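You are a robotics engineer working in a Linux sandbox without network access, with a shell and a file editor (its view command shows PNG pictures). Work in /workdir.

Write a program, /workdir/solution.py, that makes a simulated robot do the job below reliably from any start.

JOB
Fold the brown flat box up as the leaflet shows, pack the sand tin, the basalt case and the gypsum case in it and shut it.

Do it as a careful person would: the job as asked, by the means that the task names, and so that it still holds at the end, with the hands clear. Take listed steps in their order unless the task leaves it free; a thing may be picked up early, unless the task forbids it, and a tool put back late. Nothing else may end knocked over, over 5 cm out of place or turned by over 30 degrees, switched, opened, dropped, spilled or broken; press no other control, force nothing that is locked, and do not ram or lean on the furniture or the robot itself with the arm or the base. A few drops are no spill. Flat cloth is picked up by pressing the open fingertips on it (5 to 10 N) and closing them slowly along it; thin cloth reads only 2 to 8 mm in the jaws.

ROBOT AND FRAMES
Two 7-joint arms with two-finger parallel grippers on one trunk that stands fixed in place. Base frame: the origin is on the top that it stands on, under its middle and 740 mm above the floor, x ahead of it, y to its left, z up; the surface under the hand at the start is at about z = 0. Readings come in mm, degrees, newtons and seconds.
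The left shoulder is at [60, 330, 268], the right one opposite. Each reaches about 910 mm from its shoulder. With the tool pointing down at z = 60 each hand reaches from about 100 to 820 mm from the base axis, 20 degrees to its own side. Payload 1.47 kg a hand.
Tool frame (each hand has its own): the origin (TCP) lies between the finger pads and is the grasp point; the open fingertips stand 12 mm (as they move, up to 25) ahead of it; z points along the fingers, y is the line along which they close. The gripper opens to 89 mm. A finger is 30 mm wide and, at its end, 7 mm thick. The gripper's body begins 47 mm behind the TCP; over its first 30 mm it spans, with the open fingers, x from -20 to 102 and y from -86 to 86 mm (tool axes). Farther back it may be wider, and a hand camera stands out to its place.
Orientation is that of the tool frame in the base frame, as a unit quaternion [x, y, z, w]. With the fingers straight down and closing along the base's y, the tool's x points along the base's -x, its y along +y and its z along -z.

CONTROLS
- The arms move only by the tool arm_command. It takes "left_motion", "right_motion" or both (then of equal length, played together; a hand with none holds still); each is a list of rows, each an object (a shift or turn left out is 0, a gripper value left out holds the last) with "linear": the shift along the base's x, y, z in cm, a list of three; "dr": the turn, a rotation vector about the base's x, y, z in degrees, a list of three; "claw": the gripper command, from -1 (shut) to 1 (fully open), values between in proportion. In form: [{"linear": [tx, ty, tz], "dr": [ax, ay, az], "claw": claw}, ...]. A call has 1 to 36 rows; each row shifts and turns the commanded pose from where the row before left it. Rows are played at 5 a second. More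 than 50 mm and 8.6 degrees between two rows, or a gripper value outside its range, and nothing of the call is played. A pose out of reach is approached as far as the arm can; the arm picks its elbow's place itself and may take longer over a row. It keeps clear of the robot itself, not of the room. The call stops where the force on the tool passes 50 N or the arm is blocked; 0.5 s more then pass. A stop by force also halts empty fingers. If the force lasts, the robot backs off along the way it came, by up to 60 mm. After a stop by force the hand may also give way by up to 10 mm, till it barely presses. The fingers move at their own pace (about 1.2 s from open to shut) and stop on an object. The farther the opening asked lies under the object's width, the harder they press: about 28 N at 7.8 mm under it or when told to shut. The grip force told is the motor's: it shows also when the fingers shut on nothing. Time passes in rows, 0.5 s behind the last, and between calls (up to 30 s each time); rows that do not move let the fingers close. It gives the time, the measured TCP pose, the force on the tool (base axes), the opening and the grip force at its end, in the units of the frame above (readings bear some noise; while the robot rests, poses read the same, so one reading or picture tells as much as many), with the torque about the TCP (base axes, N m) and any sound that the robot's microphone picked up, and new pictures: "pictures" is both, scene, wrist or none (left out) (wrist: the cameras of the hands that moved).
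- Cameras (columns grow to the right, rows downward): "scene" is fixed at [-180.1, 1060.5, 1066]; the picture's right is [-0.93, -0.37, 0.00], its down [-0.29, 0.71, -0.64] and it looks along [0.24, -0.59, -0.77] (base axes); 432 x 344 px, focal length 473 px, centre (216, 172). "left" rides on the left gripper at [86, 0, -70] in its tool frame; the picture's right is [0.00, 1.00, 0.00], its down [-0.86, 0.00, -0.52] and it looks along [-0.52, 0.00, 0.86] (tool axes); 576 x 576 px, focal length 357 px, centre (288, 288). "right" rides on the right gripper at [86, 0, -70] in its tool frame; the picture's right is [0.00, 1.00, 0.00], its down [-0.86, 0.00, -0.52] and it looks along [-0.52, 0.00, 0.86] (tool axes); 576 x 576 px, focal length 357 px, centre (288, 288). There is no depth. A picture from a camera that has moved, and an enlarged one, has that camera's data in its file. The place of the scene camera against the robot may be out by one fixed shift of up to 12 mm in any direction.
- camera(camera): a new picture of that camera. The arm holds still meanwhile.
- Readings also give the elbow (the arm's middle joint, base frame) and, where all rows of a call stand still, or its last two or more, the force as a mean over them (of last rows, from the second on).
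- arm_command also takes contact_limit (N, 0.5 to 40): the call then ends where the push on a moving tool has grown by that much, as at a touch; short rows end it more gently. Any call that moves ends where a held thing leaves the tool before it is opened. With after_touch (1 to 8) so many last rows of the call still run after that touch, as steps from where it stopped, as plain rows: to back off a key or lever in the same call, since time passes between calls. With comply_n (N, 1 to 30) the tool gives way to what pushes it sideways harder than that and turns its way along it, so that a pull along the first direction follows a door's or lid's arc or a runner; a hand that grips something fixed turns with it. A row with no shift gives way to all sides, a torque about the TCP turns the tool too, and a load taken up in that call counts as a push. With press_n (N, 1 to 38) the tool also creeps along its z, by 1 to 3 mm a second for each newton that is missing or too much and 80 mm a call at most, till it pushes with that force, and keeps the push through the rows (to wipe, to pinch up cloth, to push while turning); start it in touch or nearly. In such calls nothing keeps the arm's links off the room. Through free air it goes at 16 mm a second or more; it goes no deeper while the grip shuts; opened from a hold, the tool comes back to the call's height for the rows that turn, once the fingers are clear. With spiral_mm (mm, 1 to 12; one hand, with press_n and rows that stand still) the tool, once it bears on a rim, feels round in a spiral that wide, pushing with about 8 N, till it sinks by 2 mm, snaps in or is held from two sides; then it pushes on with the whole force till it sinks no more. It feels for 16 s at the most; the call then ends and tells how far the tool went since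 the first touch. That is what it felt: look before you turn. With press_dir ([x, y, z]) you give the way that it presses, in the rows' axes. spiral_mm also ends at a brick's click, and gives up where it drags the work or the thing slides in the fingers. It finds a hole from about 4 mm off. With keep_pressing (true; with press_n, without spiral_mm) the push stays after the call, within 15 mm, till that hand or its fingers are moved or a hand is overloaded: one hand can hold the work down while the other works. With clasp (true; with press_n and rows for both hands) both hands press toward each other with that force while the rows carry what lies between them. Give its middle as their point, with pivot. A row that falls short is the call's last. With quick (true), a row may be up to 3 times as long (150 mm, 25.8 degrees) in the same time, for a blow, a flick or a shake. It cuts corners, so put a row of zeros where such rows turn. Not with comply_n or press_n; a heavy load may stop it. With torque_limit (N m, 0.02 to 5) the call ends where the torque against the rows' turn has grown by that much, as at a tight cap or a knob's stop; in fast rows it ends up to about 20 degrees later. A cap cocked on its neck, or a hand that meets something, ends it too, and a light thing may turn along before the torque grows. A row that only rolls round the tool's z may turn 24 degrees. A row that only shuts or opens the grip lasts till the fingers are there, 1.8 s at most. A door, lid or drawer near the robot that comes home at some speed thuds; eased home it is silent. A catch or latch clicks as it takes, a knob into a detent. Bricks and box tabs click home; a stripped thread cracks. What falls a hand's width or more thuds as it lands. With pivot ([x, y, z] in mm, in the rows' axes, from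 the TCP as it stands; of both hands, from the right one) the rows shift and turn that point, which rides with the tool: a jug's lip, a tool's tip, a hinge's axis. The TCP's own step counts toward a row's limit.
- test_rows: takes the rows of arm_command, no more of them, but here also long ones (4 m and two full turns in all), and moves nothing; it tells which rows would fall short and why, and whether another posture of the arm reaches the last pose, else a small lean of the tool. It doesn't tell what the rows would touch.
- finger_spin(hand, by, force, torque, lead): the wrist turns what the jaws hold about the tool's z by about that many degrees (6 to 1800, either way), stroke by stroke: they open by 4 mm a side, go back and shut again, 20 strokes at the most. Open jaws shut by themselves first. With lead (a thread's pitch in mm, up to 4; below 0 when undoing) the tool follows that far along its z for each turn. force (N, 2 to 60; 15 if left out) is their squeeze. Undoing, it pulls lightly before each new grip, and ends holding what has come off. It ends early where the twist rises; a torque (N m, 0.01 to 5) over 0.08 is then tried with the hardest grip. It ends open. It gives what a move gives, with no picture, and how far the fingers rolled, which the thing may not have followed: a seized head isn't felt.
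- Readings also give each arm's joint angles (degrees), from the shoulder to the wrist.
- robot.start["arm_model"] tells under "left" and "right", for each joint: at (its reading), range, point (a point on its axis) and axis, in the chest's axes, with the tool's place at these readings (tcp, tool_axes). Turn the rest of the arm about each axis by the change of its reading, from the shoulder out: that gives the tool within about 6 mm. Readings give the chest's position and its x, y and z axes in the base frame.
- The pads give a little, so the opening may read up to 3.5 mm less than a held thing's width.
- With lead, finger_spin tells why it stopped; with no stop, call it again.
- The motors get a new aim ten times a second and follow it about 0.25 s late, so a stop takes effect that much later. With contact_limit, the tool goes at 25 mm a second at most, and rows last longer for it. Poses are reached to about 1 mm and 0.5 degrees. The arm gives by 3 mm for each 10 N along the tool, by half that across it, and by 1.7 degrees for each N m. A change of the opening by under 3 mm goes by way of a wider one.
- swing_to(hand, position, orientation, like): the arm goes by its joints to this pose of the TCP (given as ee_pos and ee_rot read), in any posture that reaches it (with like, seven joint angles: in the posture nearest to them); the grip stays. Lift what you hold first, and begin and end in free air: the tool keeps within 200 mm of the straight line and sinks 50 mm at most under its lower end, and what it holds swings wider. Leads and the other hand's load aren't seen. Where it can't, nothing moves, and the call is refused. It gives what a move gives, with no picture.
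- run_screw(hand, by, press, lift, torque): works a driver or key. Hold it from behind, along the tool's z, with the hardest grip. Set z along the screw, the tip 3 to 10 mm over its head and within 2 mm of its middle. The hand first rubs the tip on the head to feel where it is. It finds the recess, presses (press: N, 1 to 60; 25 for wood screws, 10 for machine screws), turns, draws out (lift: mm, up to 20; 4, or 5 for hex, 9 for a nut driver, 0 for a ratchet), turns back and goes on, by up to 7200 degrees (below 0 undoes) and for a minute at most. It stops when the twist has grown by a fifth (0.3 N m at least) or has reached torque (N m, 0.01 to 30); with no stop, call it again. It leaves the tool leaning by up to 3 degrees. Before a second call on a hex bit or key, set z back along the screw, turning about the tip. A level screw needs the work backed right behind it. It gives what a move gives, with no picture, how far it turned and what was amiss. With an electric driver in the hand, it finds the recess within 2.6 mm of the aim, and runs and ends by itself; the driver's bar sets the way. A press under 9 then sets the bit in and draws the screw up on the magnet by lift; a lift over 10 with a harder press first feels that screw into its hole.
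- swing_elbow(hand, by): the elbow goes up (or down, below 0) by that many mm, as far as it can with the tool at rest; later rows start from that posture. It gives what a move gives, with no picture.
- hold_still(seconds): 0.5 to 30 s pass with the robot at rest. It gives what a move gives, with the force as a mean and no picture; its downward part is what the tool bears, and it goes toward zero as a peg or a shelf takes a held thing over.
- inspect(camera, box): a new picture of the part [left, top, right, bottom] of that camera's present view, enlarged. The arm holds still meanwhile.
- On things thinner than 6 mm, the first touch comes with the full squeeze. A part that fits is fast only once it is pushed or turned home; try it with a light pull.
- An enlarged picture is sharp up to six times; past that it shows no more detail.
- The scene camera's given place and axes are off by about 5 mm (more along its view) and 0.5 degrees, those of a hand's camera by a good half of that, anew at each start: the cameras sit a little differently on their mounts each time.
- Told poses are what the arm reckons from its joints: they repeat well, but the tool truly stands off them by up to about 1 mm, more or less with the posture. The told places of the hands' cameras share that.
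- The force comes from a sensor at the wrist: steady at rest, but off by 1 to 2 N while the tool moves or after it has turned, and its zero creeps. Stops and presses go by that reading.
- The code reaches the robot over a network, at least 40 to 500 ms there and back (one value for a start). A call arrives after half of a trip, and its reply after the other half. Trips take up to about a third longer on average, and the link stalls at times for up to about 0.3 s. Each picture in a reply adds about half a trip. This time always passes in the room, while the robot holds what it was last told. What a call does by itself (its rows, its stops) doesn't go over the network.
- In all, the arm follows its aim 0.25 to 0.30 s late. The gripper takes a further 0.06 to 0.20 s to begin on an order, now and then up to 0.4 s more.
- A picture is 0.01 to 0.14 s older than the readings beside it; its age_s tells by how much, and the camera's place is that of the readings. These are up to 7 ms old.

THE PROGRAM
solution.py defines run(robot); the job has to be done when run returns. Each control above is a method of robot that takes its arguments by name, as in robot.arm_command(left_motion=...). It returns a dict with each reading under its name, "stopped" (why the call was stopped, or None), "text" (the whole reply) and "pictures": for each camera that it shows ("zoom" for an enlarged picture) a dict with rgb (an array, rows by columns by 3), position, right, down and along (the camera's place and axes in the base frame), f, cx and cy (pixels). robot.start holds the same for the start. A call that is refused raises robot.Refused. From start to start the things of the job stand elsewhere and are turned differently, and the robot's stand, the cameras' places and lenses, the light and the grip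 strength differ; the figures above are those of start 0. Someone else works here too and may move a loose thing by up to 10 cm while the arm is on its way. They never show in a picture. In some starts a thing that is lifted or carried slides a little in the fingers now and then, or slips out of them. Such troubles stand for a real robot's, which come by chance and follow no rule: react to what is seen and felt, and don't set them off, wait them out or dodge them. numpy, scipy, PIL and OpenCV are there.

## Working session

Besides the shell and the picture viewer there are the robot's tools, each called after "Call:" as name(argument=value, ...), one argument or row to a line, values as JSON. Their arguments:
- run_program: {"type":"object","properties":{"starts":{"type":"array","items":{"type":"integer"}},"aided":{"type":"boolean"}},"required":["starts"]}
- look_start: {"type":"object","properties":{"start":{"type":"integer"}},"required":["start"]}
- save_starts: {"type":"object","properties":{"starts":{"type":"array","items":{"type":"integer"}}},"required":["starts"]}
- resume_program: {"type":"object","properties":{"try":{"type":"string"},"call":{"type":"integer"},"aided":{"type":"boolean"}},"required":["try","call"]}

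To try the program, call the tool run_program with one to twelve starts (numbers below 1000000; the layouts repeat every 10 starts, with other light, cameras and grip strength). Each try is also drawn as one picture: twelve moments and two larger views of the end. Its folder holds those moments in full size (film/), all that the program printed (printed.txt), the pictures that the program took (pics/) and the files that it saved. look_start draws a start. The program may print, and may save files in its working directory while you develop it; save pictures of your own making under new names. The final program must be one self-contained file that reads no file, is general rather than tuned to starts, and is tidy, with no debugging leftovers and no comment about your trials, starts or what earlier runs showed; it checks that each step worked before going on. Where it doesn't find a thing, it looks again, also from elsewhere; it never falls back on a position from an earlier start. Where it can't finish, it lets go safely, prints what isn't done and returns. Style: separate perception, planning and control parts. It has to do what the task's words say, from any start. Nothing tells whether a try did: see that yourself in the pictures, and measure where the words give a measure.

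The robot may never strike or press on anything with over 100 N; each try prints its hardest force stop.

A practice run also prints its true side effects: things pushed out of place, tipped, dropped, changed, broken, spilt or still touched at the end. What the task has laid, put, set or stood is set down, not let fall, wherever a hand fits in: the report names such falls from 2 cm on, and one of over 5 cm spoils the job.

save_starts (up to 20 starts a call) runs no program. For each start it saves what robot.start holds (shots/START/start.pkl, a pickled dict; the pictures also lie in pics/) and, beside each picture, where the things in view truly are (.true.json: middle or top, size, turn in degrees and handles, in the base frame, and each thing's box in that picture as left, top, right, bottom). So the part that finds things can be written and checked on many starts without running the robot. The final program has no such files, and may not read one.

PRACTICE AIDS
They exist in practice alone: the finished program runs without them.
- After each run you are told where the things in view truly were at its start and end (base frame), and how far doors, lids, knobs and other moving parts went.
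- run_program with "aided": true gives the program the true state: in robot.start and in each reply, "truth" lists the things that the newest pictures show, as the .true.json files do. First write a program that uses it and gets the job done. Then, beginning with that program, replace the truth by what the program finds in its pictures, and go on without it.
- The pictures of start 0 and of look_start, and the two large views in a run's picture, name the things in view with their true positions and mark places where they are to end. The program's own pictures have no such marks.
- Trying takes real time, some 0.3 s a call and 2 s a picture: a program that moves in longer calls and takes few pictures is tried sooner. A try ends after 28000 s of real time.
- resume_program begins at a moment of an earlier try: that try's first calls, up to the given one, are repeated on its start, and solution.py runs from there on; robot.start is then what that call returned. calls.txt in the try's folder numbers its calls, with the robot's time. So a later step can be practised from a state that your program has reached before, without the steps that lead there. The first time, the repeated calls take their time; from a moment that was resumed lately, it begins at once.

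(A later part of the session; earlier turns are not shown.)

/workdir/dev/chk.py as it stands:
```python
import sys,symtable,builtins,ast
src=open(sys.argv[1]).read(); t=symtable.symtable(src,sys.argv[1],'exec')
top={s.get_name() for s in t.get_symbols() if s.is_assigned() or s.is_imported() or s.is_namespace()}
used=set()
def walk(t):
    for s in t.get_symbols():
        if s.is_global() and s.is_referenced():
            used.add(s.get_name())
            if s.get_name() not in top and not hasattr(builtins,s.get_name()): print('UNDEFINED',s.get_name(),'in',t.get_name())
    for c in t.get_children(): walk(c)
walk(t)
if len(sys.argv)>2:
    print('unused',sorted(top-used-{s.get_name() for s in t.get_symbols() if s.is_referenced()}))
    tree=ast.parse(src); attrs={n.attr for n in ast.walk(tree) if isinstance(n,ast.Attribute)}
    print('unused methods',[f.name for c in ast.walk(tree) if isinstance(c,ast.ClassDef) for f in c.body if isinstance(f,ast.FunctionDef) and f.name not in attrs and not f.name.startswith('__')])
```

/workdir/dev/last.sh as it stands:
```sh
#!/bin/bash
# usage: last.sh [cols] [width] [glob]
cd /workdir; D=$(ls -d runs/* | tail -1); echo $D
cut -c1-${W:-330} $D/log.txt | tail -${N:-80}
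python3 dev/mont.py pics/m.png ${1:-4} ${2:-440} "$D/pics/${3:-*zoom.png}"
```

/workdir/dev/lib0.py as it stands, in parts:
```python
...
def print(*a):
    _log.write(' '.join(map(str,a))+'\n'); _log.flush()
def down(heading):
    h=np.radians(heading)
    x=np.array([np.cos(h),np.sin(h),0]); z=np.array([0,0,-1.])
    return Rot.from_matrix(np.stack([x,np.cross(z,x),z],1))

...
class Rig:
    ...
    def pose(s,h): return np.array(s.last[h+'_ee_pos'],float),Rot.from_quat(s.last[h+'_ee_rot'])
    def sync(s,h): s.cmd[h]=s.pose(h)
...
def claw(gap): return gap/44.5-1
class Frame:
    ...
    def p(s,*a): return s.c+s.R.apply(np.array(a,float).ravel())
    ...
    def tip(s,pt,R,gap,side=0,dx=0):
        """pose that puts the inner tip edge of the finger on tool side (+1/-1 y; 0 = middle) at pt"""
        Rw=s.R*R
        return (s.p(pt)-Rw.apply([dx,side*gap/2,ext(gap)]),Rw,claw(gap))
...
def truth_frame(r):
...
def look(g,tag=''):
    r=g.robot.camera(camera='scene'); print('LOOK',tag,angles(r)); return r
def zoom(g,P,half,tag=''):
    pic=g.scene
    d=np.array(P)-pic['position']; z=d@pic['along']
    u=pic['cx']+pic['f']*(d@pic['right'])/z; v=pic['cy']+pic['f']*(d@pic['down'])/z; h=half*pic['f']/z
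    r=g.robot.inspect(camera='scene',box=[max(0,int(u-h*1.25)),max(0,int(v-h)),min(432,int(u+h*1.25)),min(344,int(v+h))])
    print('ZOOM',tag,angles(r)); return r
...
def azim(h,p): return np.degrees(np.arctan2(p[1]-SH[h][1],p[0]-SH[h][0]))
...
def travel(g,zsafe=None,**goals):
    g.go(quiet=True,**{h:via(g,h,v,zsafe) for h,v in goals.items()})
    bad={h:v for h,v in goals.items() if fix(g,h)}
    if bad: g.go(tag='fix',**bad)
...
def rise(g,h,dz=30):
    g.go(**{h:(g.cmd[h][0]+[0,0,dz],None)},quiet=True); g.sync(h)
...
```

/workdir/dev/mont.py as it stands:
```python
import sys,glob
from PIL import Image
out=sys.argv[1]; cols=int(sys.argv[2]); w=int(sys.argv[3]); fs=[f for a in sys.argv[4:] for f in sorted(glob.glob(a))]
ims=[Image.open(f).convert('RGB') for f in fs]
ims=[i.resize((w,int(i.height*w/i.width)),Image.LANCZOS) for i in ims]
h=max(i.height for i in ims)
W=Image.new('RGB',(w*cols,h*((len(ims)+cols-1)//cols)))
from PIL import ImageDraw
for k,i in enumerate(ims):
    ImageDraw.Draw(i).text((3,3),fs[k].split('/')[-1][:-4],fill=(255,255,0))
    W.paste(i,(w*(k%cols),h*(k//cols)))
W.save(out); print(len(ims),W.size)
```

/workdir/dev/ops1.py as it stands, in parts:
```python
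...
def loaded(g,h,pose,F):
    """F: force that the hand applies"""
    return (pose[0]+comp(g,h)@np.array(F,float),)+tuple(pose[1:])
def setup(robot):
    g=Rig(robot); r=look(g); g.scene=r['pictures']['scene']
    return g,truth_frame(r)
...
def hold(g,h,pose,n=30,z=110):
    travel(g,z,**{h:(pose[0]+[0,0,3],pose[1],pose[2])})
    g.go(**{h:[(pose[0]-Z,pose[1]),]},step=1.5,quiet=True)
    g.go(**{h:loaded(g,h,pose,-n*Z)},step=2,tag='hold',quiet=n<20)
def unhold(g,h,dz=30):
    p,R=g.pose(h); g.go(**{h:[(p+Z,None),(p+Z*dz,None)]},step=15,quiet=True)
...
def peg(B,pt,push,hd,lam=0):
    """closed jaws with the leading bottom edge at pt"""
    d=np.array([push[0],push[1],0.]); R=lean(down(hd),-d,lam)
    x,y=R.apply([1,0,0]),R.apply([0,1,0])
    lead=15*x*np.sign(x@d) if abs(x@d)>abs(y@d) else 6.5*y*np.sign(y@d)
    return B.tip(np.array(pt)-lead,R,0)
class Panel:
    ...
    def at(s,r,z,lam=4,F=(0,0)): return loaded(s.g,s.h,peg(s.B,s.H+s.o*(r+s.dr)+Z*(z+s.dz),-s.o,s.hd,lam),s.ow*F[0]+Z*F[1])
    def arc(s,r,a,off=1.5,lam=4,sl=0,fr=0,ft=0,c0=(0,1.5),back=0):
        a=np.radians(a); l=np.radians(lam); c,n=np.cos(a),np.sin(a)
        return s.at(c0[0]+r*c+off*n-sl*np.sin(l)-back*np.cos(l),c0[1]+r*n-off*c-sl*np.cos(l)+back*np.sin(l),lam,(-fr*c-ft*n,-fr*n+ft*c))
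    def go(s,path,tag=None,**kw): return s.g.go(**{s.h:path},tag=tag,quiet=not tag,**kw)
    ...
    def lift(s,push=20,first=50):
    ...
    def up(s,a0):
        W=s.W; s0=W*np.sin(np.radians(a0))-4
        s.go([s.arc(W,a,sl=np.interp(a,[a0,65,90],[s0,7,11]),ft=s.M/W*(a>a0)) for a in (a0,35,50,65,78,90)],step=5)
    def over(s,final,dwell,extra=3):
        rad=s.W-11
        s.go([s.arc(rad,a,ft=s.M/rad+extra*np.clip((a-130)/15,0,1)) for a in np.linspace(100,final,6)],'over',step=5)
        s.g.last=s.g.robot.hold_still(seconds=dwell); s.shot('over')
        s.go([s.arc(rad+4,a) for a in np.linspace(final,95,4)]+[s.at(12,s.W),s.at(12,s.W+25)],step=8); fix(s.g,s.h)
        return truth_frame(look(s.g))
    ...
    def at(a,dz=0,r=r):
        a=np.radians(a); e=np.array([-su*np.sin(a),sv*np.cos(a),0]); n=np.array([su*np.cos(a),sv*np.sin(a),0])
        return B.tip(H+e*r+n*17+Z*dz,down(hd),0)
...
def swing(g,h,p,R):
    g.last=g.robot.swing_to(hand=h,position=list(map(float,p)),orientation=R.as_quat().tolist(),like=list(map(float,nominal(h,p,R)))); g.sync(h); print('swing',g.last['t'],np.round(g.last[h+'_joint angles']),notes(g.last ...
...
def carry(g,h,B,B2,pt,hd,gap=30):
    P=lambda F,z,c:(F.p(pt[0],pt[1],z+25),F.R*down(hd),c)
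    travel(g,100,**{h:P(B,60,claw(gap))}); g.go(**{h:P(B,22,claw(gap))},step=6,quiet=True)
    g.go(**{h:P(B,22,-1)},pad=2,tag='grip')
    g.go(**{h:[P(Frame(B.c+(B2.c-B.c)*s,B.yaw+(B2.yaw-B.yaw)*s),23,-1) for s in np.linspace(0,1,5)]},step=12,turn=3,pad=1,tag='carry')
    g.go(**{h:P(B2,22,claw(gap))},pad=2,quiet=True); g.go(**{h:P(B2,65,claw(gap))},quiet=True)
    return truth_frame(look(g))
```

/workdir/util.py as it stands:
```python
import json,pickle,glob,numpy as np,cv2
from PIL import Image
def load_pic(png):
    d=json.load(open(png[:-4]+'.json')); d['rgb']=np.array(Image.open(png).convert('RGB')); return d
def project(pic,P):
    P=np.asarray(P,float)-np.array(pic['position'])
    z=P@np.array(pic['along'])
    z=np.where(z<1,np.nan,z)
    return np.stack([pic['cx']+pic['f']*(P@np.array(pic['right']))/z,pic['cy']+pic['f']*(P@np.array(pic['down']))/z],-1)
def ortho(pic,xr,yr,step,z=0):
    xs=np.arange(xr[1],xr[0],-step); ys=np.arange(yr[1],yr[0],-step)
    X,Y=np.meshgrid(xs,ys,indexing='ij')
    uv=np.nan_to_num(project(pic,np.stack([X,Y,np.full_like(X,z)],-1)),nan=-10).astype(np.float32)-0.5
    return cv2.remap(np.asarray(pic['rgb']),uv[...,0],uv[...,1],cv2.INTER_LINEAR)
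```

View /workdir/pics/m.png

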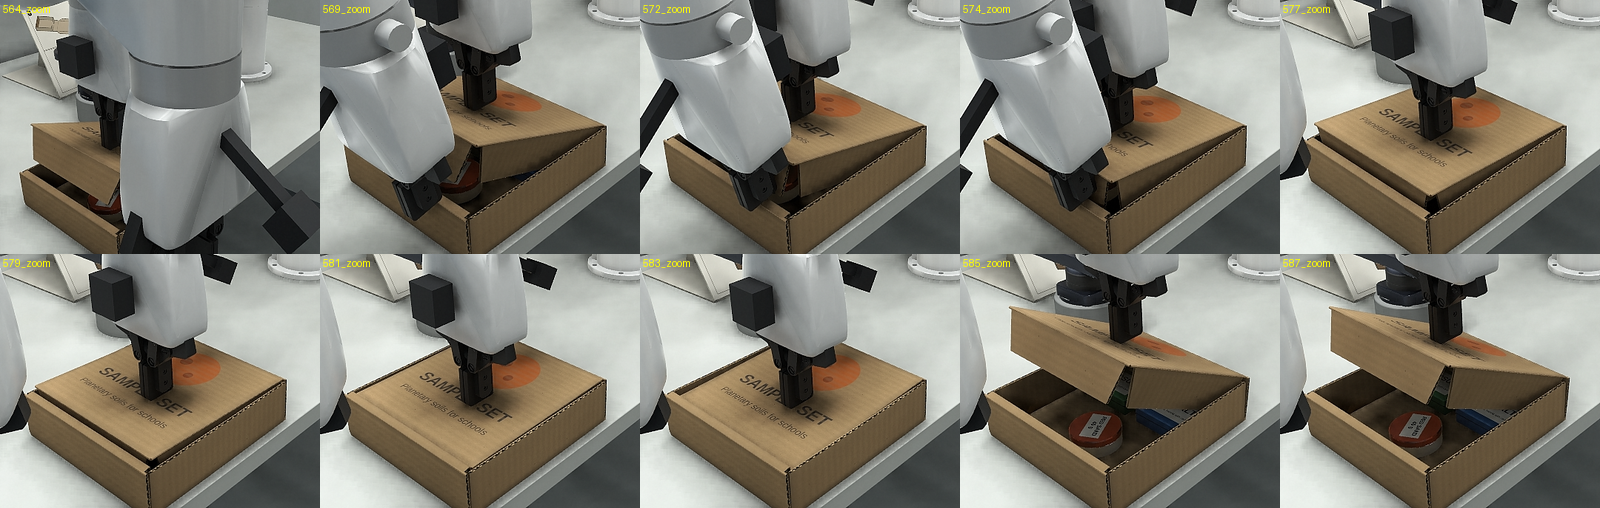

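```bash
cd /workdir && ls pics | head -50; ls runs/002_start2/pics | head -60; ls shots/3/pics
```

```text
leaf.png
m.png
ortho.png
scenes.png
scenes2.png
000_left.json
000_left.png
000_right.json
000_right.png
000_scene.json
000_scene.png
001_zoom.json
001_zoom.png
002_zoom.json
002_zoom.png
003_zoom.json
003_zoom.png
004_zoom.json
004_zoom.png
000_left.json
000_left.png
000_left.true.json
000_right.json
000_right.png
000_right.true.json
000_scene.json
000_scene.png
000_scene.true.json
```

View /workdir/pics/leaf.png

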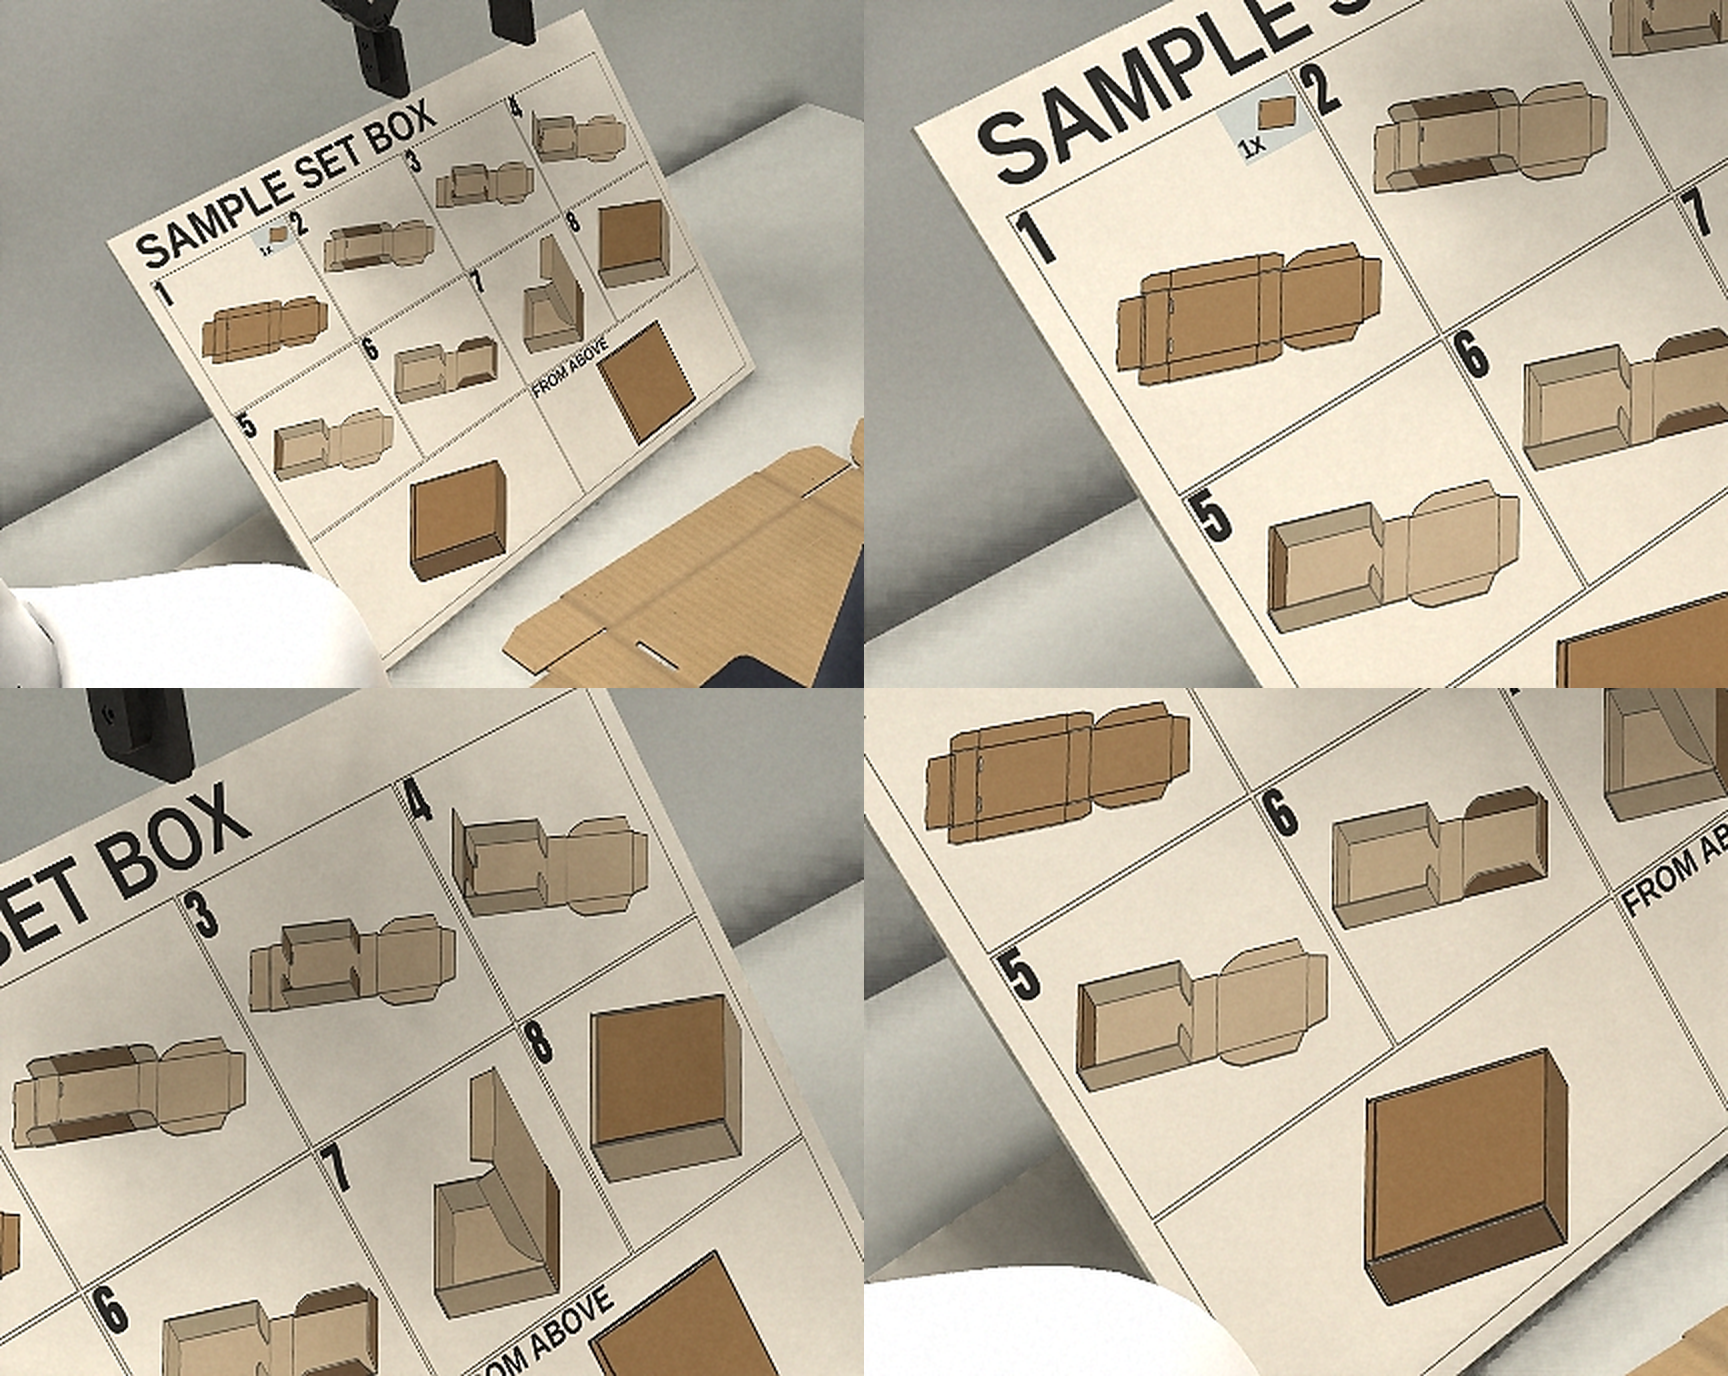

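```bash
cd /workdir && ls runs/003_start3/pics runs/004_start1/pics | grep png | tr '\n' ' '
```

```text
000_left.png 000_right.png 000_scene.png 002_zoom.png 003_zoom.png 005_zoom.png 008_zoom.png 009_zoom.png 012_zoom.png 013_zoom.png 000_left.png 000_right.png 000_scene.png 002_right.png 002_scene.png 014_right.png 014_scene.png 
```

```bash
cd /workdir && cat > dev/e12.py <<'E'
import json
def run(robot):
    g,B=setup(robot)
    print(B.c,B.yaw,g.pose('left')[0],g.pose('right')[0])
    rise(g,'left',120); rise(g,'right',120)
    swing(g,'left',(300,560,250),down(45))
    g.go(right=(None,None,1))
    for v,z in ((-170,140),(0,140),(120,140),(250,140),(330,140),(100,420)):
        swing(g,'right',B.p(20,v,z+40),down(0))
        r=robot.camera(camera='right')
        if z<200: robot.inspect(camera='right',box=[108,0,468,360])
    json.dump(r['truth'],open('truth.json','w'))
E
cat dev/lib0.py dev/ops1.py dev/e12.py > solution.py; python3 dev/chk.py solution.py
```

```text
(no output)
```

Call:
resume_program(
  try="021_start51",
  call=124,
  aided=true,
)

```text
start 51: the program ran to its end; ended at 260 s after 22 calls; force stops 1, the hardest at 50 N; side effects: none; picture: runs/045_start51/film.png
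truly, at the start (base frame, mm): brown flat box middle [97.0, 167.0, 2.0], turned 4.0 degrees; sand tin middle [22.0, -116.0, 10.0], turned -17.0 degrees; brown flat box inside top [97.0, 169.0, 3.0], turned 4.0 degrees; basalt case middle [232.0, -152.0, 10.0], turned 60.0 degrees; gypsum case middle [121.0, -150.0, 10.0], turned 87.0 degrees; brown flat box right side middle [213.0, 176.0, 2.0], turned to 0.0 degrees (shut 90.0, open 0.0); brown flat box right back ear middle [204.0, 295.0, 2.0], turned to 0.0 degrees (shut 90.0, open 0.0); brown flat box right front ear middle [221.0, 53.0, 2.0], turned to -0.0 degrees (shut 90.0, open 0.0); brown flat box right lid wing middle [185.0, 414.0, 2.0], turned to 0.0 degrees (shut 90.0, open 0.0); brown flat box back wall middle [88.0, 288.0, 2.0], turned to -0.0 degrees (shut 90.0, open 0.0); brown flat box inner wall middle [110.0, -7.0, 2.0], turned to 0.0 degrees (shut 90.0, open 0.0); brown flat box front wall middle [106.0, 47.0, 2.0], turned to -0.0 degrees (shut 90.0, open 0.0); brown flat box wall top middle [108.0, 19.0, 2.0], turned to -0.0 degrees (shut 90.0, open 0.0)
truly, at the end (base frame, mm): brown flat box middle [212.0, -70.0, 2.0], turned -1.0 degrees; sand tin middle [-100.0, -180.0, 10.0], turned 75.0 degrees; brown flat box inside top [212.0, -68.0, 3.0], turned -1.0 degrees; basalt case middle [270.0, -380.0, 10.0], turned -13.0 degrees; gypsum case middle [-152.0, -270.0, 10.0], turned 164.0 degrees; brown flat box lid flap middle [216.0, 278.0, 2.0], turned to 0.2 degrees (shut 90.0, open 0.0)
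truly, parts that move: brown flat box right side turns from 90 (shut) to 0 (open) degrees: 0 at the start, 0 to 0.1 on the way, 0.1 at the end; brown flat box right back ear turns from 90 (shut) to 0 (open) degrees: 0 at the start, 0 to 1.4 on the way, 1.1 at the end; brown flat box right front ear turns from 90 (shut) to 0 (open) degrees: -0 at the start, -0 to -0 on the way, 0 at the end; brown flat box right lid wing turns from 90 (shut) to 0 (open) degrees: 0 at the start, 0 to 0.6 on the way, 0.6 at the end; brown flat box back wall turns from 90 (shut) to 0 (open) degrees: -0 at the start, -0.1 to 0.1 on the way, -0 at the end; brown flat box inner wall turns from 90 (shut) to 0 (open) degrees: 0 at the start, 0 to 0 on the way, 0 at the end; brown flat box front wall turns from 90 (shut) to 0 (open) degrees: -0 at the start, -0.1 to 0.1 on the way, -0 at the end; brown flat box wall top turns from 90 (shut) to 0 (open) degrees: -0 at the start, -0 to 0.2 on the way, 0.2 at the end
```

```bash
cd /workdir && bash dev/last.sh 3 500 '*right.png'; ls runs/045*/pics; cat runs/045*/pics/*zoom.json | head -c 900
```

```text
runs/045_start51
LOOK  box=([212,-70,2.0],-1,0)
[212. -70.   0.] -0.6797040232626088 [245.4 168.2  56.7] [  61.3 -131.6  123.7]
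swing 243.4 [-42. -28.  -1. 140.  -1.  68.   2.] []
[246]  r p=[61.1,-131.4,244.1] e=[0.1,-0.1,-0.4] F=[0.6,1.0,-1.1] g=88.7
swing 247.6 [ 27. -62.   0. 169.   0.  73.  28.] []
swing 250.0 [ 54. -28.   2. 152.   1.  56.  56.] []
swing 252.7 [ 62.  -7.   3. 133.   0.  54.  66.] []
swing 254.8 [ 69.  16.   2. 105.  -1.  59.  72.] []
swing 256.8 [71. 31.  3. 83. -2. 66. 75.] []
swing 259.9 [ 62. -10.   2.  89.   0. 101.  64.] []
6 (1500, 1000)
155_scene.json
155_scene.png
161_right.json
161_right.png
162_zoom.json
162_zoom.png
165_right.json
165_right.png
166_zoom.json
166_zoom.png
168_right.json
168_right.png
169_zoom.json
169_zoom.png
171_right.json
171_right.png
172_zoom.json
172_zoom.png
174_right.json
174_right.png
175_zoom.json
175_zoom.png
177_right.json
177_right.png
{"position": [315.9, -239.3, 250.8], "right": [-0.0021, -1.0, -0.0003], "down": [-0.8569, 0.0016, 0.5155], "along": [-0.5155, 0.0013, -0.8569], "f": 570.9, "cx": 288.0, "cy": 460.8, "age_s": 0.035}{"position": [317.9, -69.3, 251.1], "right": [-0.0031, -1.0, -0.0002], "down": [-0.8577, 0.0026, 0.5142], "along": [-0.5142, 0.0018, -0.8577], "f": 570.9, "cx": 288.0, "cy": 460.8, "age_s": 0.021}{"position": [319.5, 50.0, 251.1], "right": [-0.0034, -1.0, 0.0004], "down": [-0.8578, 0.0031, 0.514], "along": [-0.514, 0.0014, -0.8578], "f": 570.9, "cx": 288.0, "cy": 460.8, "age_s": 0.02}{"position": [320.9, 179.9, 251.8], "right": [-0.0029, -1.0, 0.0003], "down": [-0.858, 0.0027, 0.5137], "along": [-0.5137, 0.0013, -0.858], "f": 570.9, "cx": 288.0, "cy": 460.8, "age_s": 0.047}{"position": [321.6, 259.7, 251.5], "right": [-0.0025, -1.0, 0.0006], "down": [-0.8582, 0.0025, 0.5134], "along": [-0.5134,
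```

View /workdir/pics/m.png

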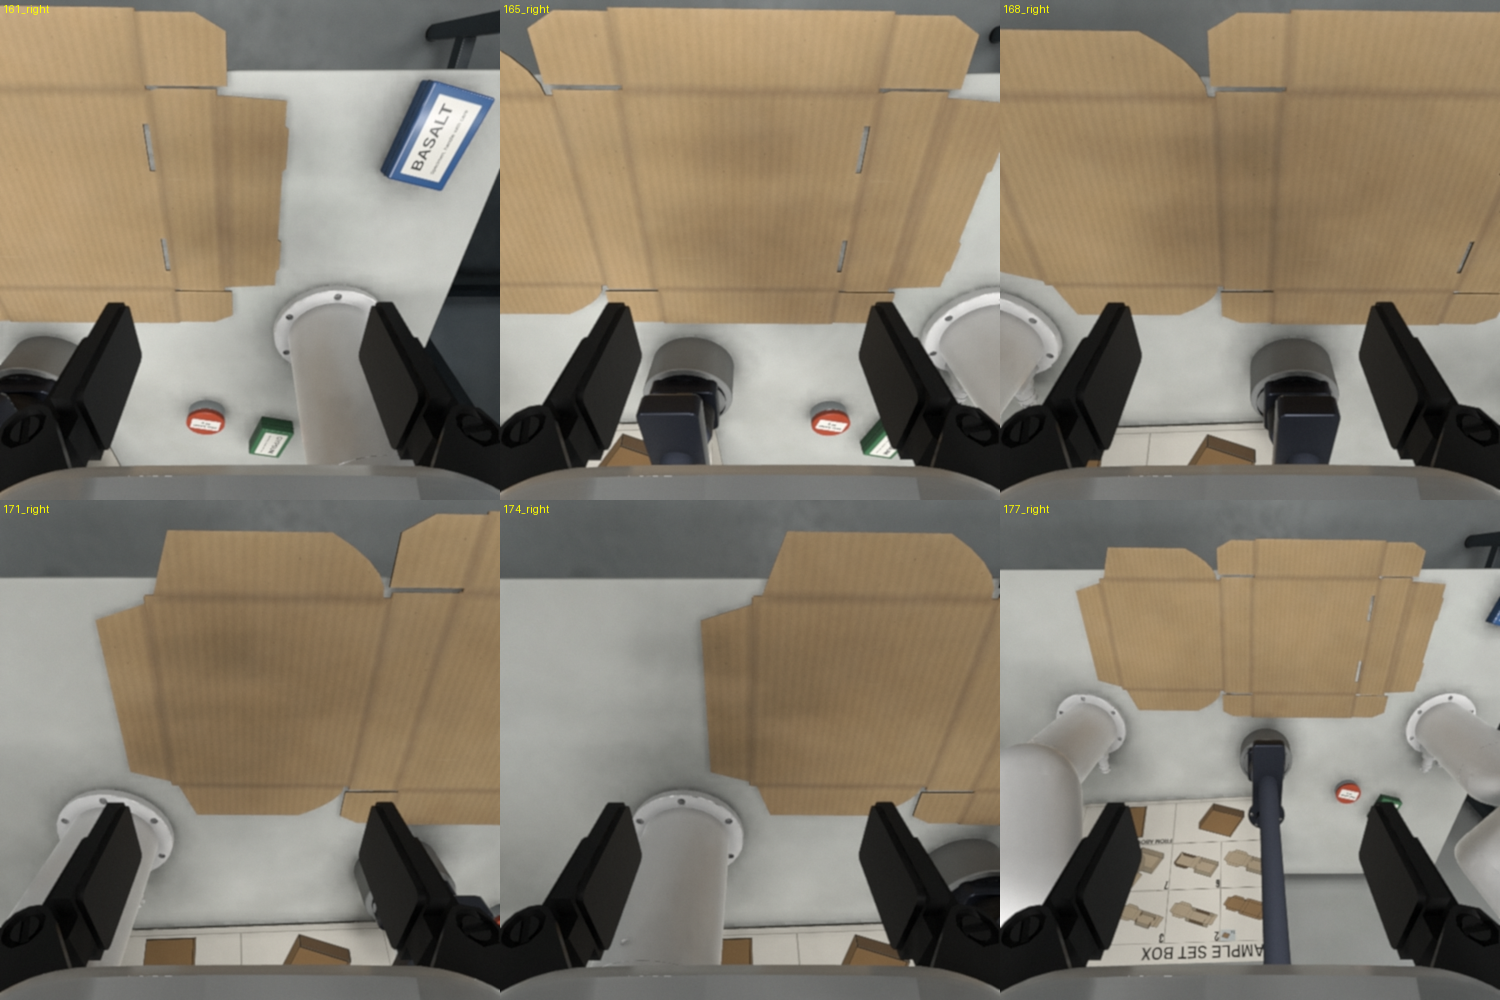

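```bash
cd /workdir && cat > dev/orth.py <<'E'
import sys; sys.path.insert(0,'/workdir')
from util import *
D='runs/045_start51/pics/'
a=np.radians(-0.68); R=np.array([[np.cos(a),-np.sin(a)],[np.sin(a),np.cos(a)]]); c=np.array([212,-70.])
def view(f,v0,v1,u0=20,u1=150,s=5):
    pic=load_pic(D+f)
    vs=v0+(np.arange((v1-v0)*s)+.5)/s; us=u1-(np.arange((u1-u0)*s)+.5)/s
    U,V=np.meshgrid(us,vs,indexing='ij'); XY=np.stack([U,V],-1)@R.T+c
    uv=project(pic,np.concatenate([XY,np.full(U.shape+(1,),3)],-1)).astype(np.float32)-.5
    im=cv2.remap(pic['rgb'],uv[...,0],uv[...,1],cv2.INTER_CUBIC)
    for v in range(v0,v1,10):
        for u in range(u0,u1,10): cv2.circle(im,((v-v0)*s,(u1-u)*s),1,(0,0,255),-1)
        cv2.putText(im,str(v),((v-v0)*s,im.shape[0]-5),0,.4,(0,0,0))
    for u in range(u0,u1,10): cv2.putText(im,str(u),(0,(u1-u)*s),0,.4,(0,0,0))
    return im
A=np.hstack([view('162_zoom.png',-210,-70),view('169_zoom.png',80,240)]); Bv=np.hstack([view('175_zoom.png',290,380),view('166_zoom.png',-105,105)])
Image.fromarray(np.vstack([A,Bv])).save('pics/ortho.png')
E
python3 dev/orth.py
```

```text
(no output)
```

View /workdir/pics/ortho.png

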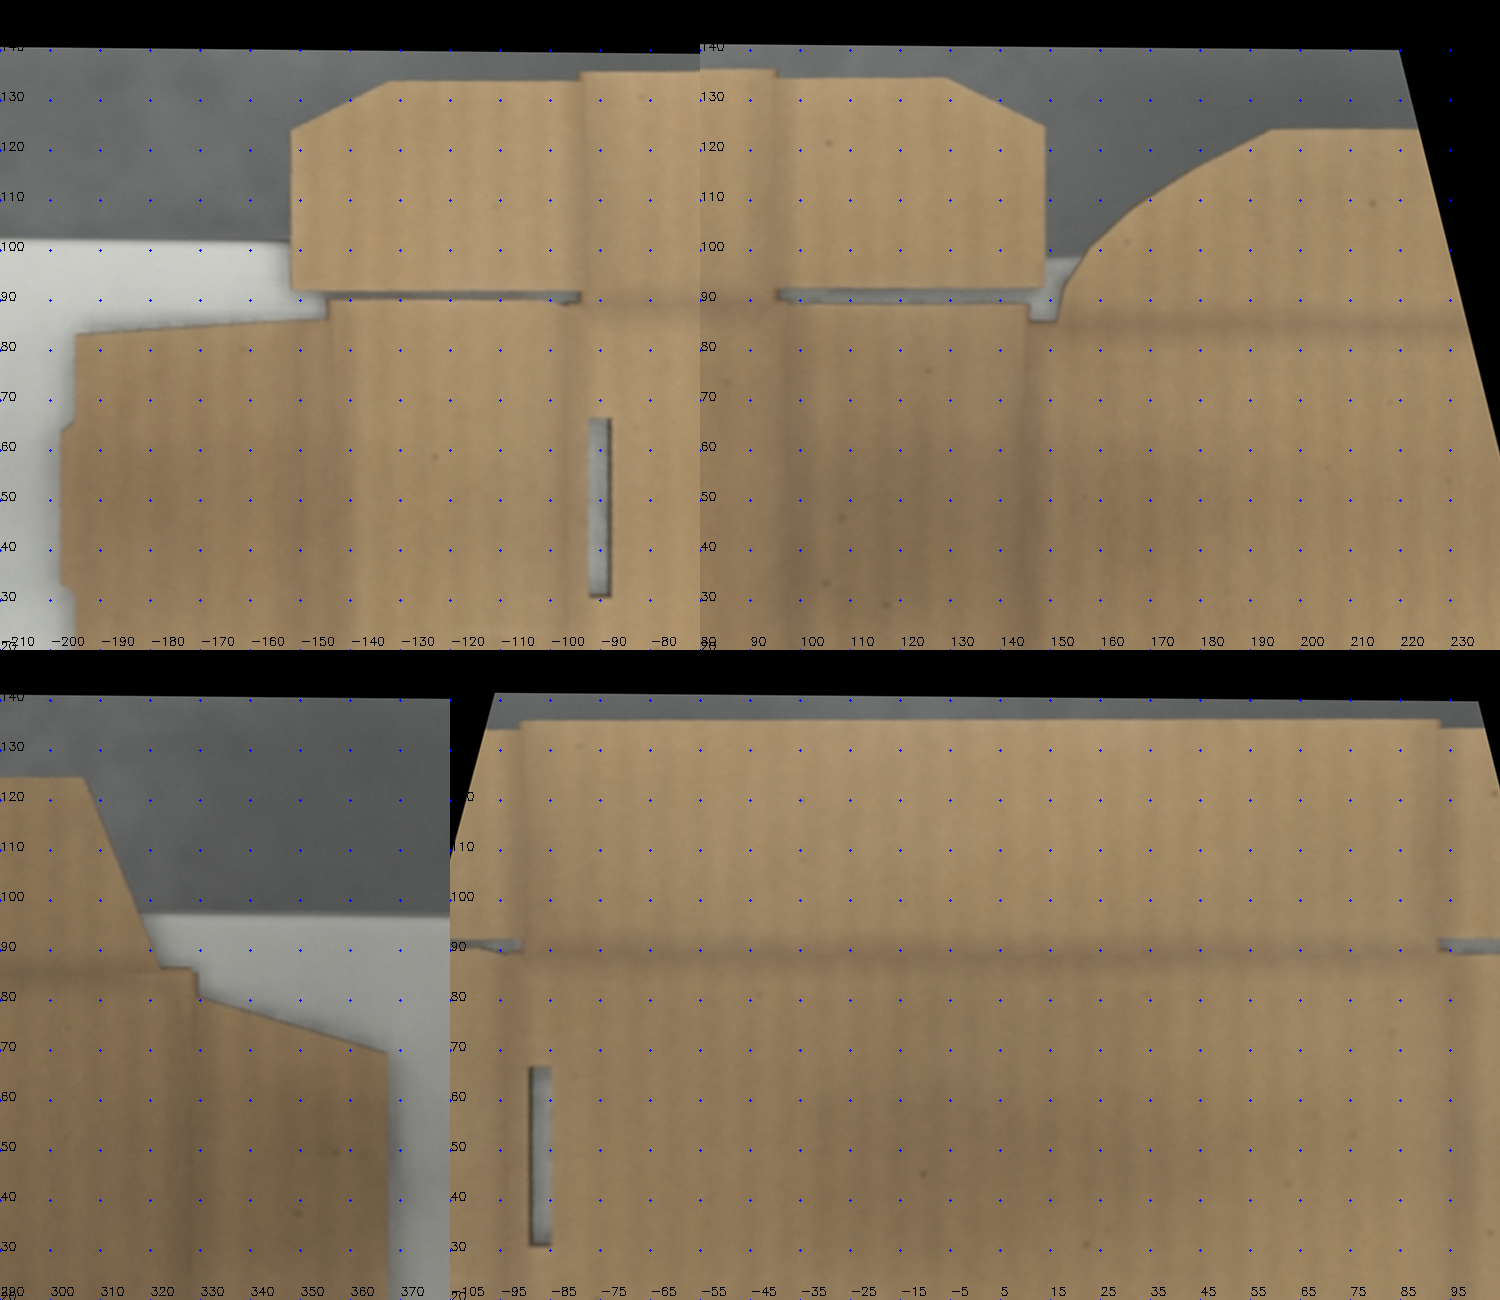

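```bash
cd /workdir && cat > dev/e9.py <<'E'
def run(robot):
    g,B=setup(robot)
    g.go(left=[(g.pose('left')[0]+Z*130,None),((260,200,170),None)],quiet=True); g.sync('left')
    hold(g,'right',B.tip([0,-93,51],down(0),0),28,z=0); look(g)
    unhold(g,'right'); look(g)
    B=carry(g,'right',B,Frame((215,-140),0),(60,-93),0); rise(g,'right',80)
    swing(g,'left',(200,200,160),down(-60)); swing(g,'left',(80,110,160),down(180)); swing(g,'right',(270,100,160),down(0))
    hold(g,'right',B.tip([55,245,3],down(0),0),32)
    P=Panel(g,'left',B,(-87.5,250),(-1,0),38.8,180)
    P.lift(20,50); P.shot('rest'); P.up(22); B=P.over(118,0.5,0); P.shot('done')
    unhold(g,'right',60); travel(g,110,right=(B.p(150,250,110),down(0)))
    hold(g,'left',B.tip([-50,250,3],down(180),0),32)
    P=Panel(g,'right',B,(87.5,250),(1,0),38.8,0)
    P.lift(20,50); P.shot('rest'); P.up(22); B=P.over(118,0.5,0); P.shot('done')
    unhold(g,'left',140); travel(g,110,right=(B.p(100,100,110),down(0)))
    swing(g,'left',(200,200,160),down(-60)); swing(g,'left',(255,250,160),down(90))
    hold(g,'right',B.tip([30,175,3],down(-60),0),32)
    P=Panel(g,'left',B,(40,328.5),(0,1),39,90)
    P.lift(20,50); P.shot('rest'); P.up(22); B=P.over(150,20,0); P.shot('done')
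    unhold(g,'right',150)
    travel(g,170,left=((330,350,170),down(90)))
    h='right'
    for c,to,hd in (((270,-380),(42,38),0),((-152,-270),(-42,38),0),((-100,-180),(0,-35),0)):
        if c[0]<0: swing(g,h,(40,-100,200),down(100))
        swing(g,h,(c[0],c[1],170),down(azim(h,c)))
        travel(g,130,right=([c[0],c[1],26],down(azim(h,c)),claw(70)))
        g.go(right=(None,None,claw(42)),pad=3,tag='grip'); rise(g,h,150)
        if c[0]<0: swing(g,h,(40,-100,200),down(100))
        swing(g,h,B.p(*to,170),B.R*down(hd))
        travel(g,130,right=(B.p(*to,45),B.R*down(hd)))
        g.go(right=(B.p(*to,29.5),None),step=5,quiet=True)
        g.go(right=(None,None,claw(62)),pad=2,quiet=True); rise(g,h,140)
    B=truth_frame(look(g))
    shot=lambda t:zoom(g,B.p(0,60,80),170,t)
    travel(g,140,right=(B.p(60,-93,140),B.R*down(0),claw(30)))
    swing(g,'left',(230,190,190),down(0))
    W=lambda z,c:(B.p(60,-93,z+25),B.R*down(0),c)
    g.go(right=W(60,claw(30)),quiet=True); g.go(right=W(14,claw(30)),step=6,quiet=True); g.go(right=W(14,-1),pad=2,tag='grip')
    P=Panel(g,'left',B,(15,96.5),(0,1),233,90)
    def F(a,z,c):
        T=Rot.from_euler('x',a,degrees=True); L=Rot.from_euler('x',-a*.4,degrees=True)
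        return (B.p(np.array([15,96.5,1.5])+T.apply(np.array([0,232.5,0])+L.apply([0,0,z+25]))),B.R*T*L*down(0),c)
    P.go([F(0,50,claw(30))]); P.go([F(0,14,claw(30))],step=6); P.go([F(0,14,-1)],'grip',pad=2)
    P.go([F(a,14,-1) for a in np.linspace(0,42,9)],'raise',step=10); shot(42)
    P.go([F(a,14,-1) for a in np.linspace(42,8,6)],'back',step=12); P.go([F(8,14,claw(30))],pad=2); P.go([F(8,55,claw(30))],step=10); shot('rest')
    travel(g,0,left=P.at(245,120,3)); P.go([P.at(242,15,3)],step=15); P.go([P.at(240,5,3)],step=4)
    P.go([P.arc(230,a,lam=l,sl=s,ft=1.2) for a,l,s in ((5,3,15),(12,8,22),(18,12,26),(25,15,28),(35,15,30),(45,15,32))],'up',step=6); shot(45)
    P.go([P.arc(230,a,lam=l,sl=s,ft=1.2) for a,l,s in ((55,15,35),(65,12,38),(78,6,40),(90,0,40))],'up',step=8); shot(90)
    A=lambda a,r=150,**k:P.arc(r,a,lam=0,c0=(0,50),ft=1.3,**k)
    P.go([A(100),A(110),A(120),A(125)],'roll',step=8); robot.hold_still(seconds=15); shot(125)
    P.go([A(a) for a in (110,90,75,60)]+[P.at(90,260,0)],step=12); shot('rest')
    g.go(right=W(14,claw(24)),pad=2,quiet=True); g.go(right=[W(60,claw(24)),(B.p(120,-100,300),None)],step=25,quiet=True); shot('free')
E
cat dev/lib0.py dev/ops1.py dev/e9.py > solution.py; python3 dev/chk.py solution.py
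```

```text
(no output)
```

Call:
resume_program(
  try="036_start51",
  call=282,
  aided=true,
)

```text
start 51: the program ran to its end; ended at 886 s after 139 calls; force stops 0; side effects: none; picture: runs/046_start51/film.png
truly, at the start (base frame, mm): brown flat box middle [97.0, 167.0, 2.0], turned 4.0 degrees; sand tin middle [22.0, -116.0, 10.0], turned -17.0 degrees; brown flat box inside top [97.0, 169.0, 3.0], turned 4.0 degrees; basalt case middle [232.0, -152.0, 10.0], turned 60.0 degrees; gypsum case middle [121.0, -150.0, 10.0], turned 87.0 degrees; brown flat box right side middle [213.0, 176.0, 2.0], turned to 0.0 degrees (shut 90.0, open 0.0); brown flat box right back ear middle [204.0, 295.0, 2.0], turned to 0.0 degrees (shut 90.0, open 0.0); brown flat box right front ear middle [221.0, 53.0, 2.0], turned to -0.0 degrees (shut 90.0, open 0.0); brown flat box right lid wing middle [185.0, 414.0, 2.0], turned to 0.0 degrees (shut 90.0, open 0.0); brown flat box back wall middle [88.0, 288.0, 2.0], turned to -0.0 degrees (shut 90.0, open 0.0); brown flat box inner wall middle [110.0, -7.0, 2.0], turned to 0.0 degrees (shut 90.0, open 0.0); brown flat box front wall middle [106.0, 47.0, 2.0], turned to -0.0 degrees (shut 90.0, open 0.0); brown flat box wall top middle [108.0, 19.0, 2.0], turned to -0.0 degrees (shut 90.0, open 0.0)
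truly, at the end (base frame, mm): brown flat box middle [212.0, -141.0, 2.0], turned 0.0 degrees; sand tin middle [211.0, -175.0, 13.0], turned -60.0 degrees; brown flat box inside top [212.0, -139.0, 3.0], turned 0.0 degrees; basalt case middle [253.0, -102.0, 13.0], turned 0.0 degrees; gypsum case middle [168.0, -102.0, 13.0], turned 0.0 degrees; brown flat box lid flap middle [212.0, 76.0, 198.0], turned to 86.8 degrees (shut 90.0, open 0.0); brown flat box lid middle [212.0, 42.0, 110.0], turned to 15.7 degrees (shut 90.0, open 0.0); brown flat box right lid wing middle [307.0, 29.0, 122.0], turned to 65.5 degrees (shut 90.0, open 0.0); brown flat box left lid wing middle [116.0, 30.0, 122.0], turned to 62.7 degrees (shut 90.0, open 0.0); brown flat box wall top middle [212.0, -234.0, 50.0], turned to 84.3 degrees (shut 90.0, open 0.0); brown flat box back wall middle [212.0, -26.0, 17.0], turned to 41.2 degrees (shut 90.0, open 0.0); brown flat box right back ear middle [277.0, -48.0, 26.0], turned to 89.9 degrees (shut 90.0, open 0.0); brown flat box left back ear middle [147.0, -47.0, 26.0], turned to 88.8 degrees (shut 90.0, open 0.0); brown flat box right side middle [304.0, -141.0, 26.0], turned to 89.0 degrees (shut 90.0, open 0.0); brown flat box inner wall middle [212.0, -231.0, 27.0], turned to 94.8 degrees (shut 90.0, open 0.0); brown flat box front wall middle [212.0, -238.0, 26.0], turned to 89.4 degrees (shut 90.0, open 0.0)
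truly, parts that move: brown flat box right side turns from 90 (shut) to 0 (open) degrees: 0 at the start, 0 to 89 on the way, 89 at the end; brown flat box right back ear turns from 90 (shut) to 0 (open) degrees: 0 at the start, 0 to 89.9 on the way, 89.9 at the end; brown flat box right front ear turns from 90 (shut) to 0 (open) degrees: -0 at the start, -0 to 89.7 on the way, 89.6 at the end; brown flat box right lid wing turns from 90 (shut) to 0 (open) degrees: 0 at the start, 0 to 121.7 on the way, 65.5 at the end; brown flat box back wall turns from 90 (shut) to 0 (open) degrees: -0 at the start, -0.8 to 90.5 on the way, 41.2 at the end; brown flat box inner wall turns from 90 (shut) to 0 (open) degrees: 0 at the start, 0 to 102.6 on the way, 94.8 at the end; brown flat box front wall turns from 90 (shut) to 0 (open) degrees: -0 at the start, -0 to 90.1 on the way, 89.4 at the end; brown flat box wall top turns from 90 (shut) to 0 (open) degrees: -0 at the start, -0 to 85.8 on the way, 84.3 at the end
```

```bash
cd /workdir && bash dev/last.sh 5 320 | grep -v '^swing'; tail -1 runs/046*/calls.txt
```

```text
runs/046_start51
LOOK  FW=89.6 IW=102.6 LBE=88.1 LS=88.8 RBE=89.2 RFE=89.6 RS=88.8 WT=76.3 box=([212,17,2.0],0,0)
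   NOTE ['heard: click, click']
[586] hold r p=[212.3,-76.2,75.0] e=[3.3,6.5,11.3] F=[0.9,3.9,22.3] g=0.0
LOOK  IW=93.8 WT=85.3 box=([212,17,2.0],0,0)
LOOK  box=([212,15,2.0],0,0)
[594] grip r p=[272.5,-76.5,47.6] e=[0.5,-0.5,0.6] F=[0.4,1.3,-1.0] g=9.5
[598] carry r p=[275.3,-233.1,48.3] e=[0.3,-0.1,0.3] F=[0.6,1.2,-0.9] g=9.5
LOOK  box=([215,-140,2.0],0,0)
[618] hold r p=[270.5,103.7,27.0] e=[5.7,9.4,18.7] F=[3.4,3.9,25.9] g=0.0
dz -0.26 dr 0.58
[628] lift l p=[84.9,111.4,53.4] e=[-2.7,-1.3,3.1] F=[-15.4,-0.6,7.2] g=0.0
ZOOM rest LLW=19.6 box=([215,-140,2.0],0,0)
[636] over l p=[122.4,110.3,49.8] e=[-0.5,-0.4,1.5] F=[-4.1,1.5,5.4] g=0.0
ZOOM over LLW=116.9 box=([215,-140,2.0],0,0)
LOOK  LLW=62.9 box=([215,-140,2.0],0,0)
ZOOM done box=([215,-140,2.0],0,0)
[651] hold l p=[165.4,110.7,26.8] e=[4.4,-7.8,12.3] F=[-2.3,-2.1,27.8] g=0.0
dz -1.36 dr -0.92
[662] lift r p=[343.5,107.3,53.0] e=[15.5,0.3,10.9] F=[19.0,2.1,8.3] g=0.0
ZOOM rest RLW=20.0 box=([213,-142,2.0],0,0)
[671] over r p=[303.2,109.2,49.8] e=[2.9,0.3,5.4] F=[4.5,1.8,3.2] g=0.0
ZOOM over RLW=121.7 box=([213,-142,2.0],0,0)
LOOK  RLW=65.6 box=([213,-142,2.0],0,0)
ZOOM done box=([213,-142,2.0],0,0)
[694] hold r p=[242.3,33.1,26.8] e=[4.2,10.0,16.0] F=[1.4,2.4,28.8] g=0.0
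dz -0.16 dr 1.38
[704] lift l p=[252.9,229.5,54.0] e=[-1.2,2.9,1.5] F=[-2.0,13.5,8.3] g=0.0
ZOOM rest LF=21.6 box=([213,-141,2.0],0,0)
[714] over l p=[253.1,180.0,40.4] e=[1.3,-0.9,3.2] F=[0.9,1.3,4.0] g=0.0
ZOOM over LF=149.3 box=([212,-141,2.0],0,0)
LOOK  LF=89.4 box=([212,-141,2.0],0,0)
ZOOM done box=([212,-141,2.0],0,0)
[752] grip r p=[270.6,-379.4,25.6] e=[0.6,0.6,-0.4] F=[0.6,1.4,-0.8] g=47.9
[772] grip r p=[-152.4,-270.6,26.1] e=[-0.4,-0.6,0.1] F=[0.9,0.8,-0.6] g=47.9
[793] grip r p=[-100.2,-179.8,26.0] e=[-0.2,0.2,0.0] F=[1.0,0.6,-0.3] g=52.4
LOOK  box=([212,-141,2.0],0,0)
[816] grip r p=[272.6,-234.7,38.9] e=[0.6,-0.7,-0.1] F=[0.4,1.1,-1.3] g=9.5
[821] grip l p=[226.7,187.8,39.8] e=[-0.3,-0.2,-0.7] F=[-0.2,-0.6,0.2] g=3.1
[827] raise l p=[226.9,111.9,191.7] e=[-0.1,0.2,-0.7] F=[0.0,1.0,-0.5] g=2.7
ZOOM 42 IW=95.7 L=12.8 LF=70.5 box=([212,-141,2.0],0,0)
[831] back l p=[226.9,182.2,72.4] e=[-0.1,-0.3,-0.3] F=[-1.4,0.2,0.2] g=3.1
ZOOM rest L=-0.9 LF=86.8 box=([212,-141,2.0],0,0)
[850] up l p=[226.6,130.8,152.1] e=[-0.7,-0.6,-0.2] F=[-0.4,1.3,-0.2] g=0.0
ZOOM 45 L=12.6 box=([211,-141,2.0],0,0)
[855] up l p=[227.1,-29.7,215.7] e=[0.0,-1.4,-0.4] F=[-0.1,1.4,0.4] g=0.0
ZOOM 90 L=10.2 box=([212,-141,2.0],0,0)
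[859] roll l p=[227.1,-115.1,197.7] e=[0.2,-0.5,-0.3] F=[-1.0,1.7,0.4] g=0.0
ZOOM 125 BW=90.5 L=34.8 box=([212,-141,2.0],0,0)
ZOOM rest L=15.7 box=([212,-141,2.0],0,0)
ZOOM free BW=41.2 box=([212,-141,2.0],0,0)
17 (1600, 1016)
421 885.6 s inspect
```

```bash
cd /workdir && cat > dev/e11.py <<'E'
def run(robot):
    g,B=setup(robot)
    shot=lambda t:zoom(g,B.p(0,30,80),150,t)
    def C(su,bw,l,u=89,n=0,dv=0,dz=0,d=140,hh=18):
        a,t=np.radians(bw),np.radians(bw+l)
        p=[su*u,96.5+48.5*np.cos(a)+d*np.cos(t)-hh*np.sin(t)+dv,1.5+48.5*np.sin(a)+d*np.sin(t)+hh*np.cos(t)+dz]
        return loaded(g,'right' if su>0 else 'left',peg(B,p,(-su,0),0 if su>0 else 180,4),B.R.apply([-su*n,0,0]))
    def both(L,tag='',**k): g.go(left=[C(-1,*a) for a in L],right=[C(1,*a) for a in L],tag=tag,quiet=not tag,**k)
    swing(g,'left',(150,30,330),down(-30)); swing(g,'left',(80,55,330),down(180))
    swing(g,'right',(350,55,330),down(0))
    travel(g,0,left=C(-1,41,16,120,0,0,70),right=C(1,41,16,120,0,0,70))
    both([(41,16,120)],step=15); both([(41,16,89,3),(41,16,89,8)],'clasp',step=3); shot('clasp')
    both([(bw,l,89,8) for bw,l in ((53,17),(65,19),(77,22),(90,25))],step=6); shot(115)
    both([(90,l,89,8,-5) for l in (32,40)],'go',step=5); shot(130)
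    both([(90,l,89,8,-5) for l in (47,55)],'go',step=4); shot(145)
    both([(90,l,89,8,-5) for l in (64,73)],'go',step=4); shot(163)
    robot.hold_still(seconds=10)
    both([(90,73,100,0,-5)],step=3); shot('off')
    both([(90,73,110,0,-5,90)],step=20); shot('off')
E
cat dev/lib0.py dev/ops1.py dev/e11.py > solution.py; python3 dev/chk.py solution.py
```

```text
(no output)
```

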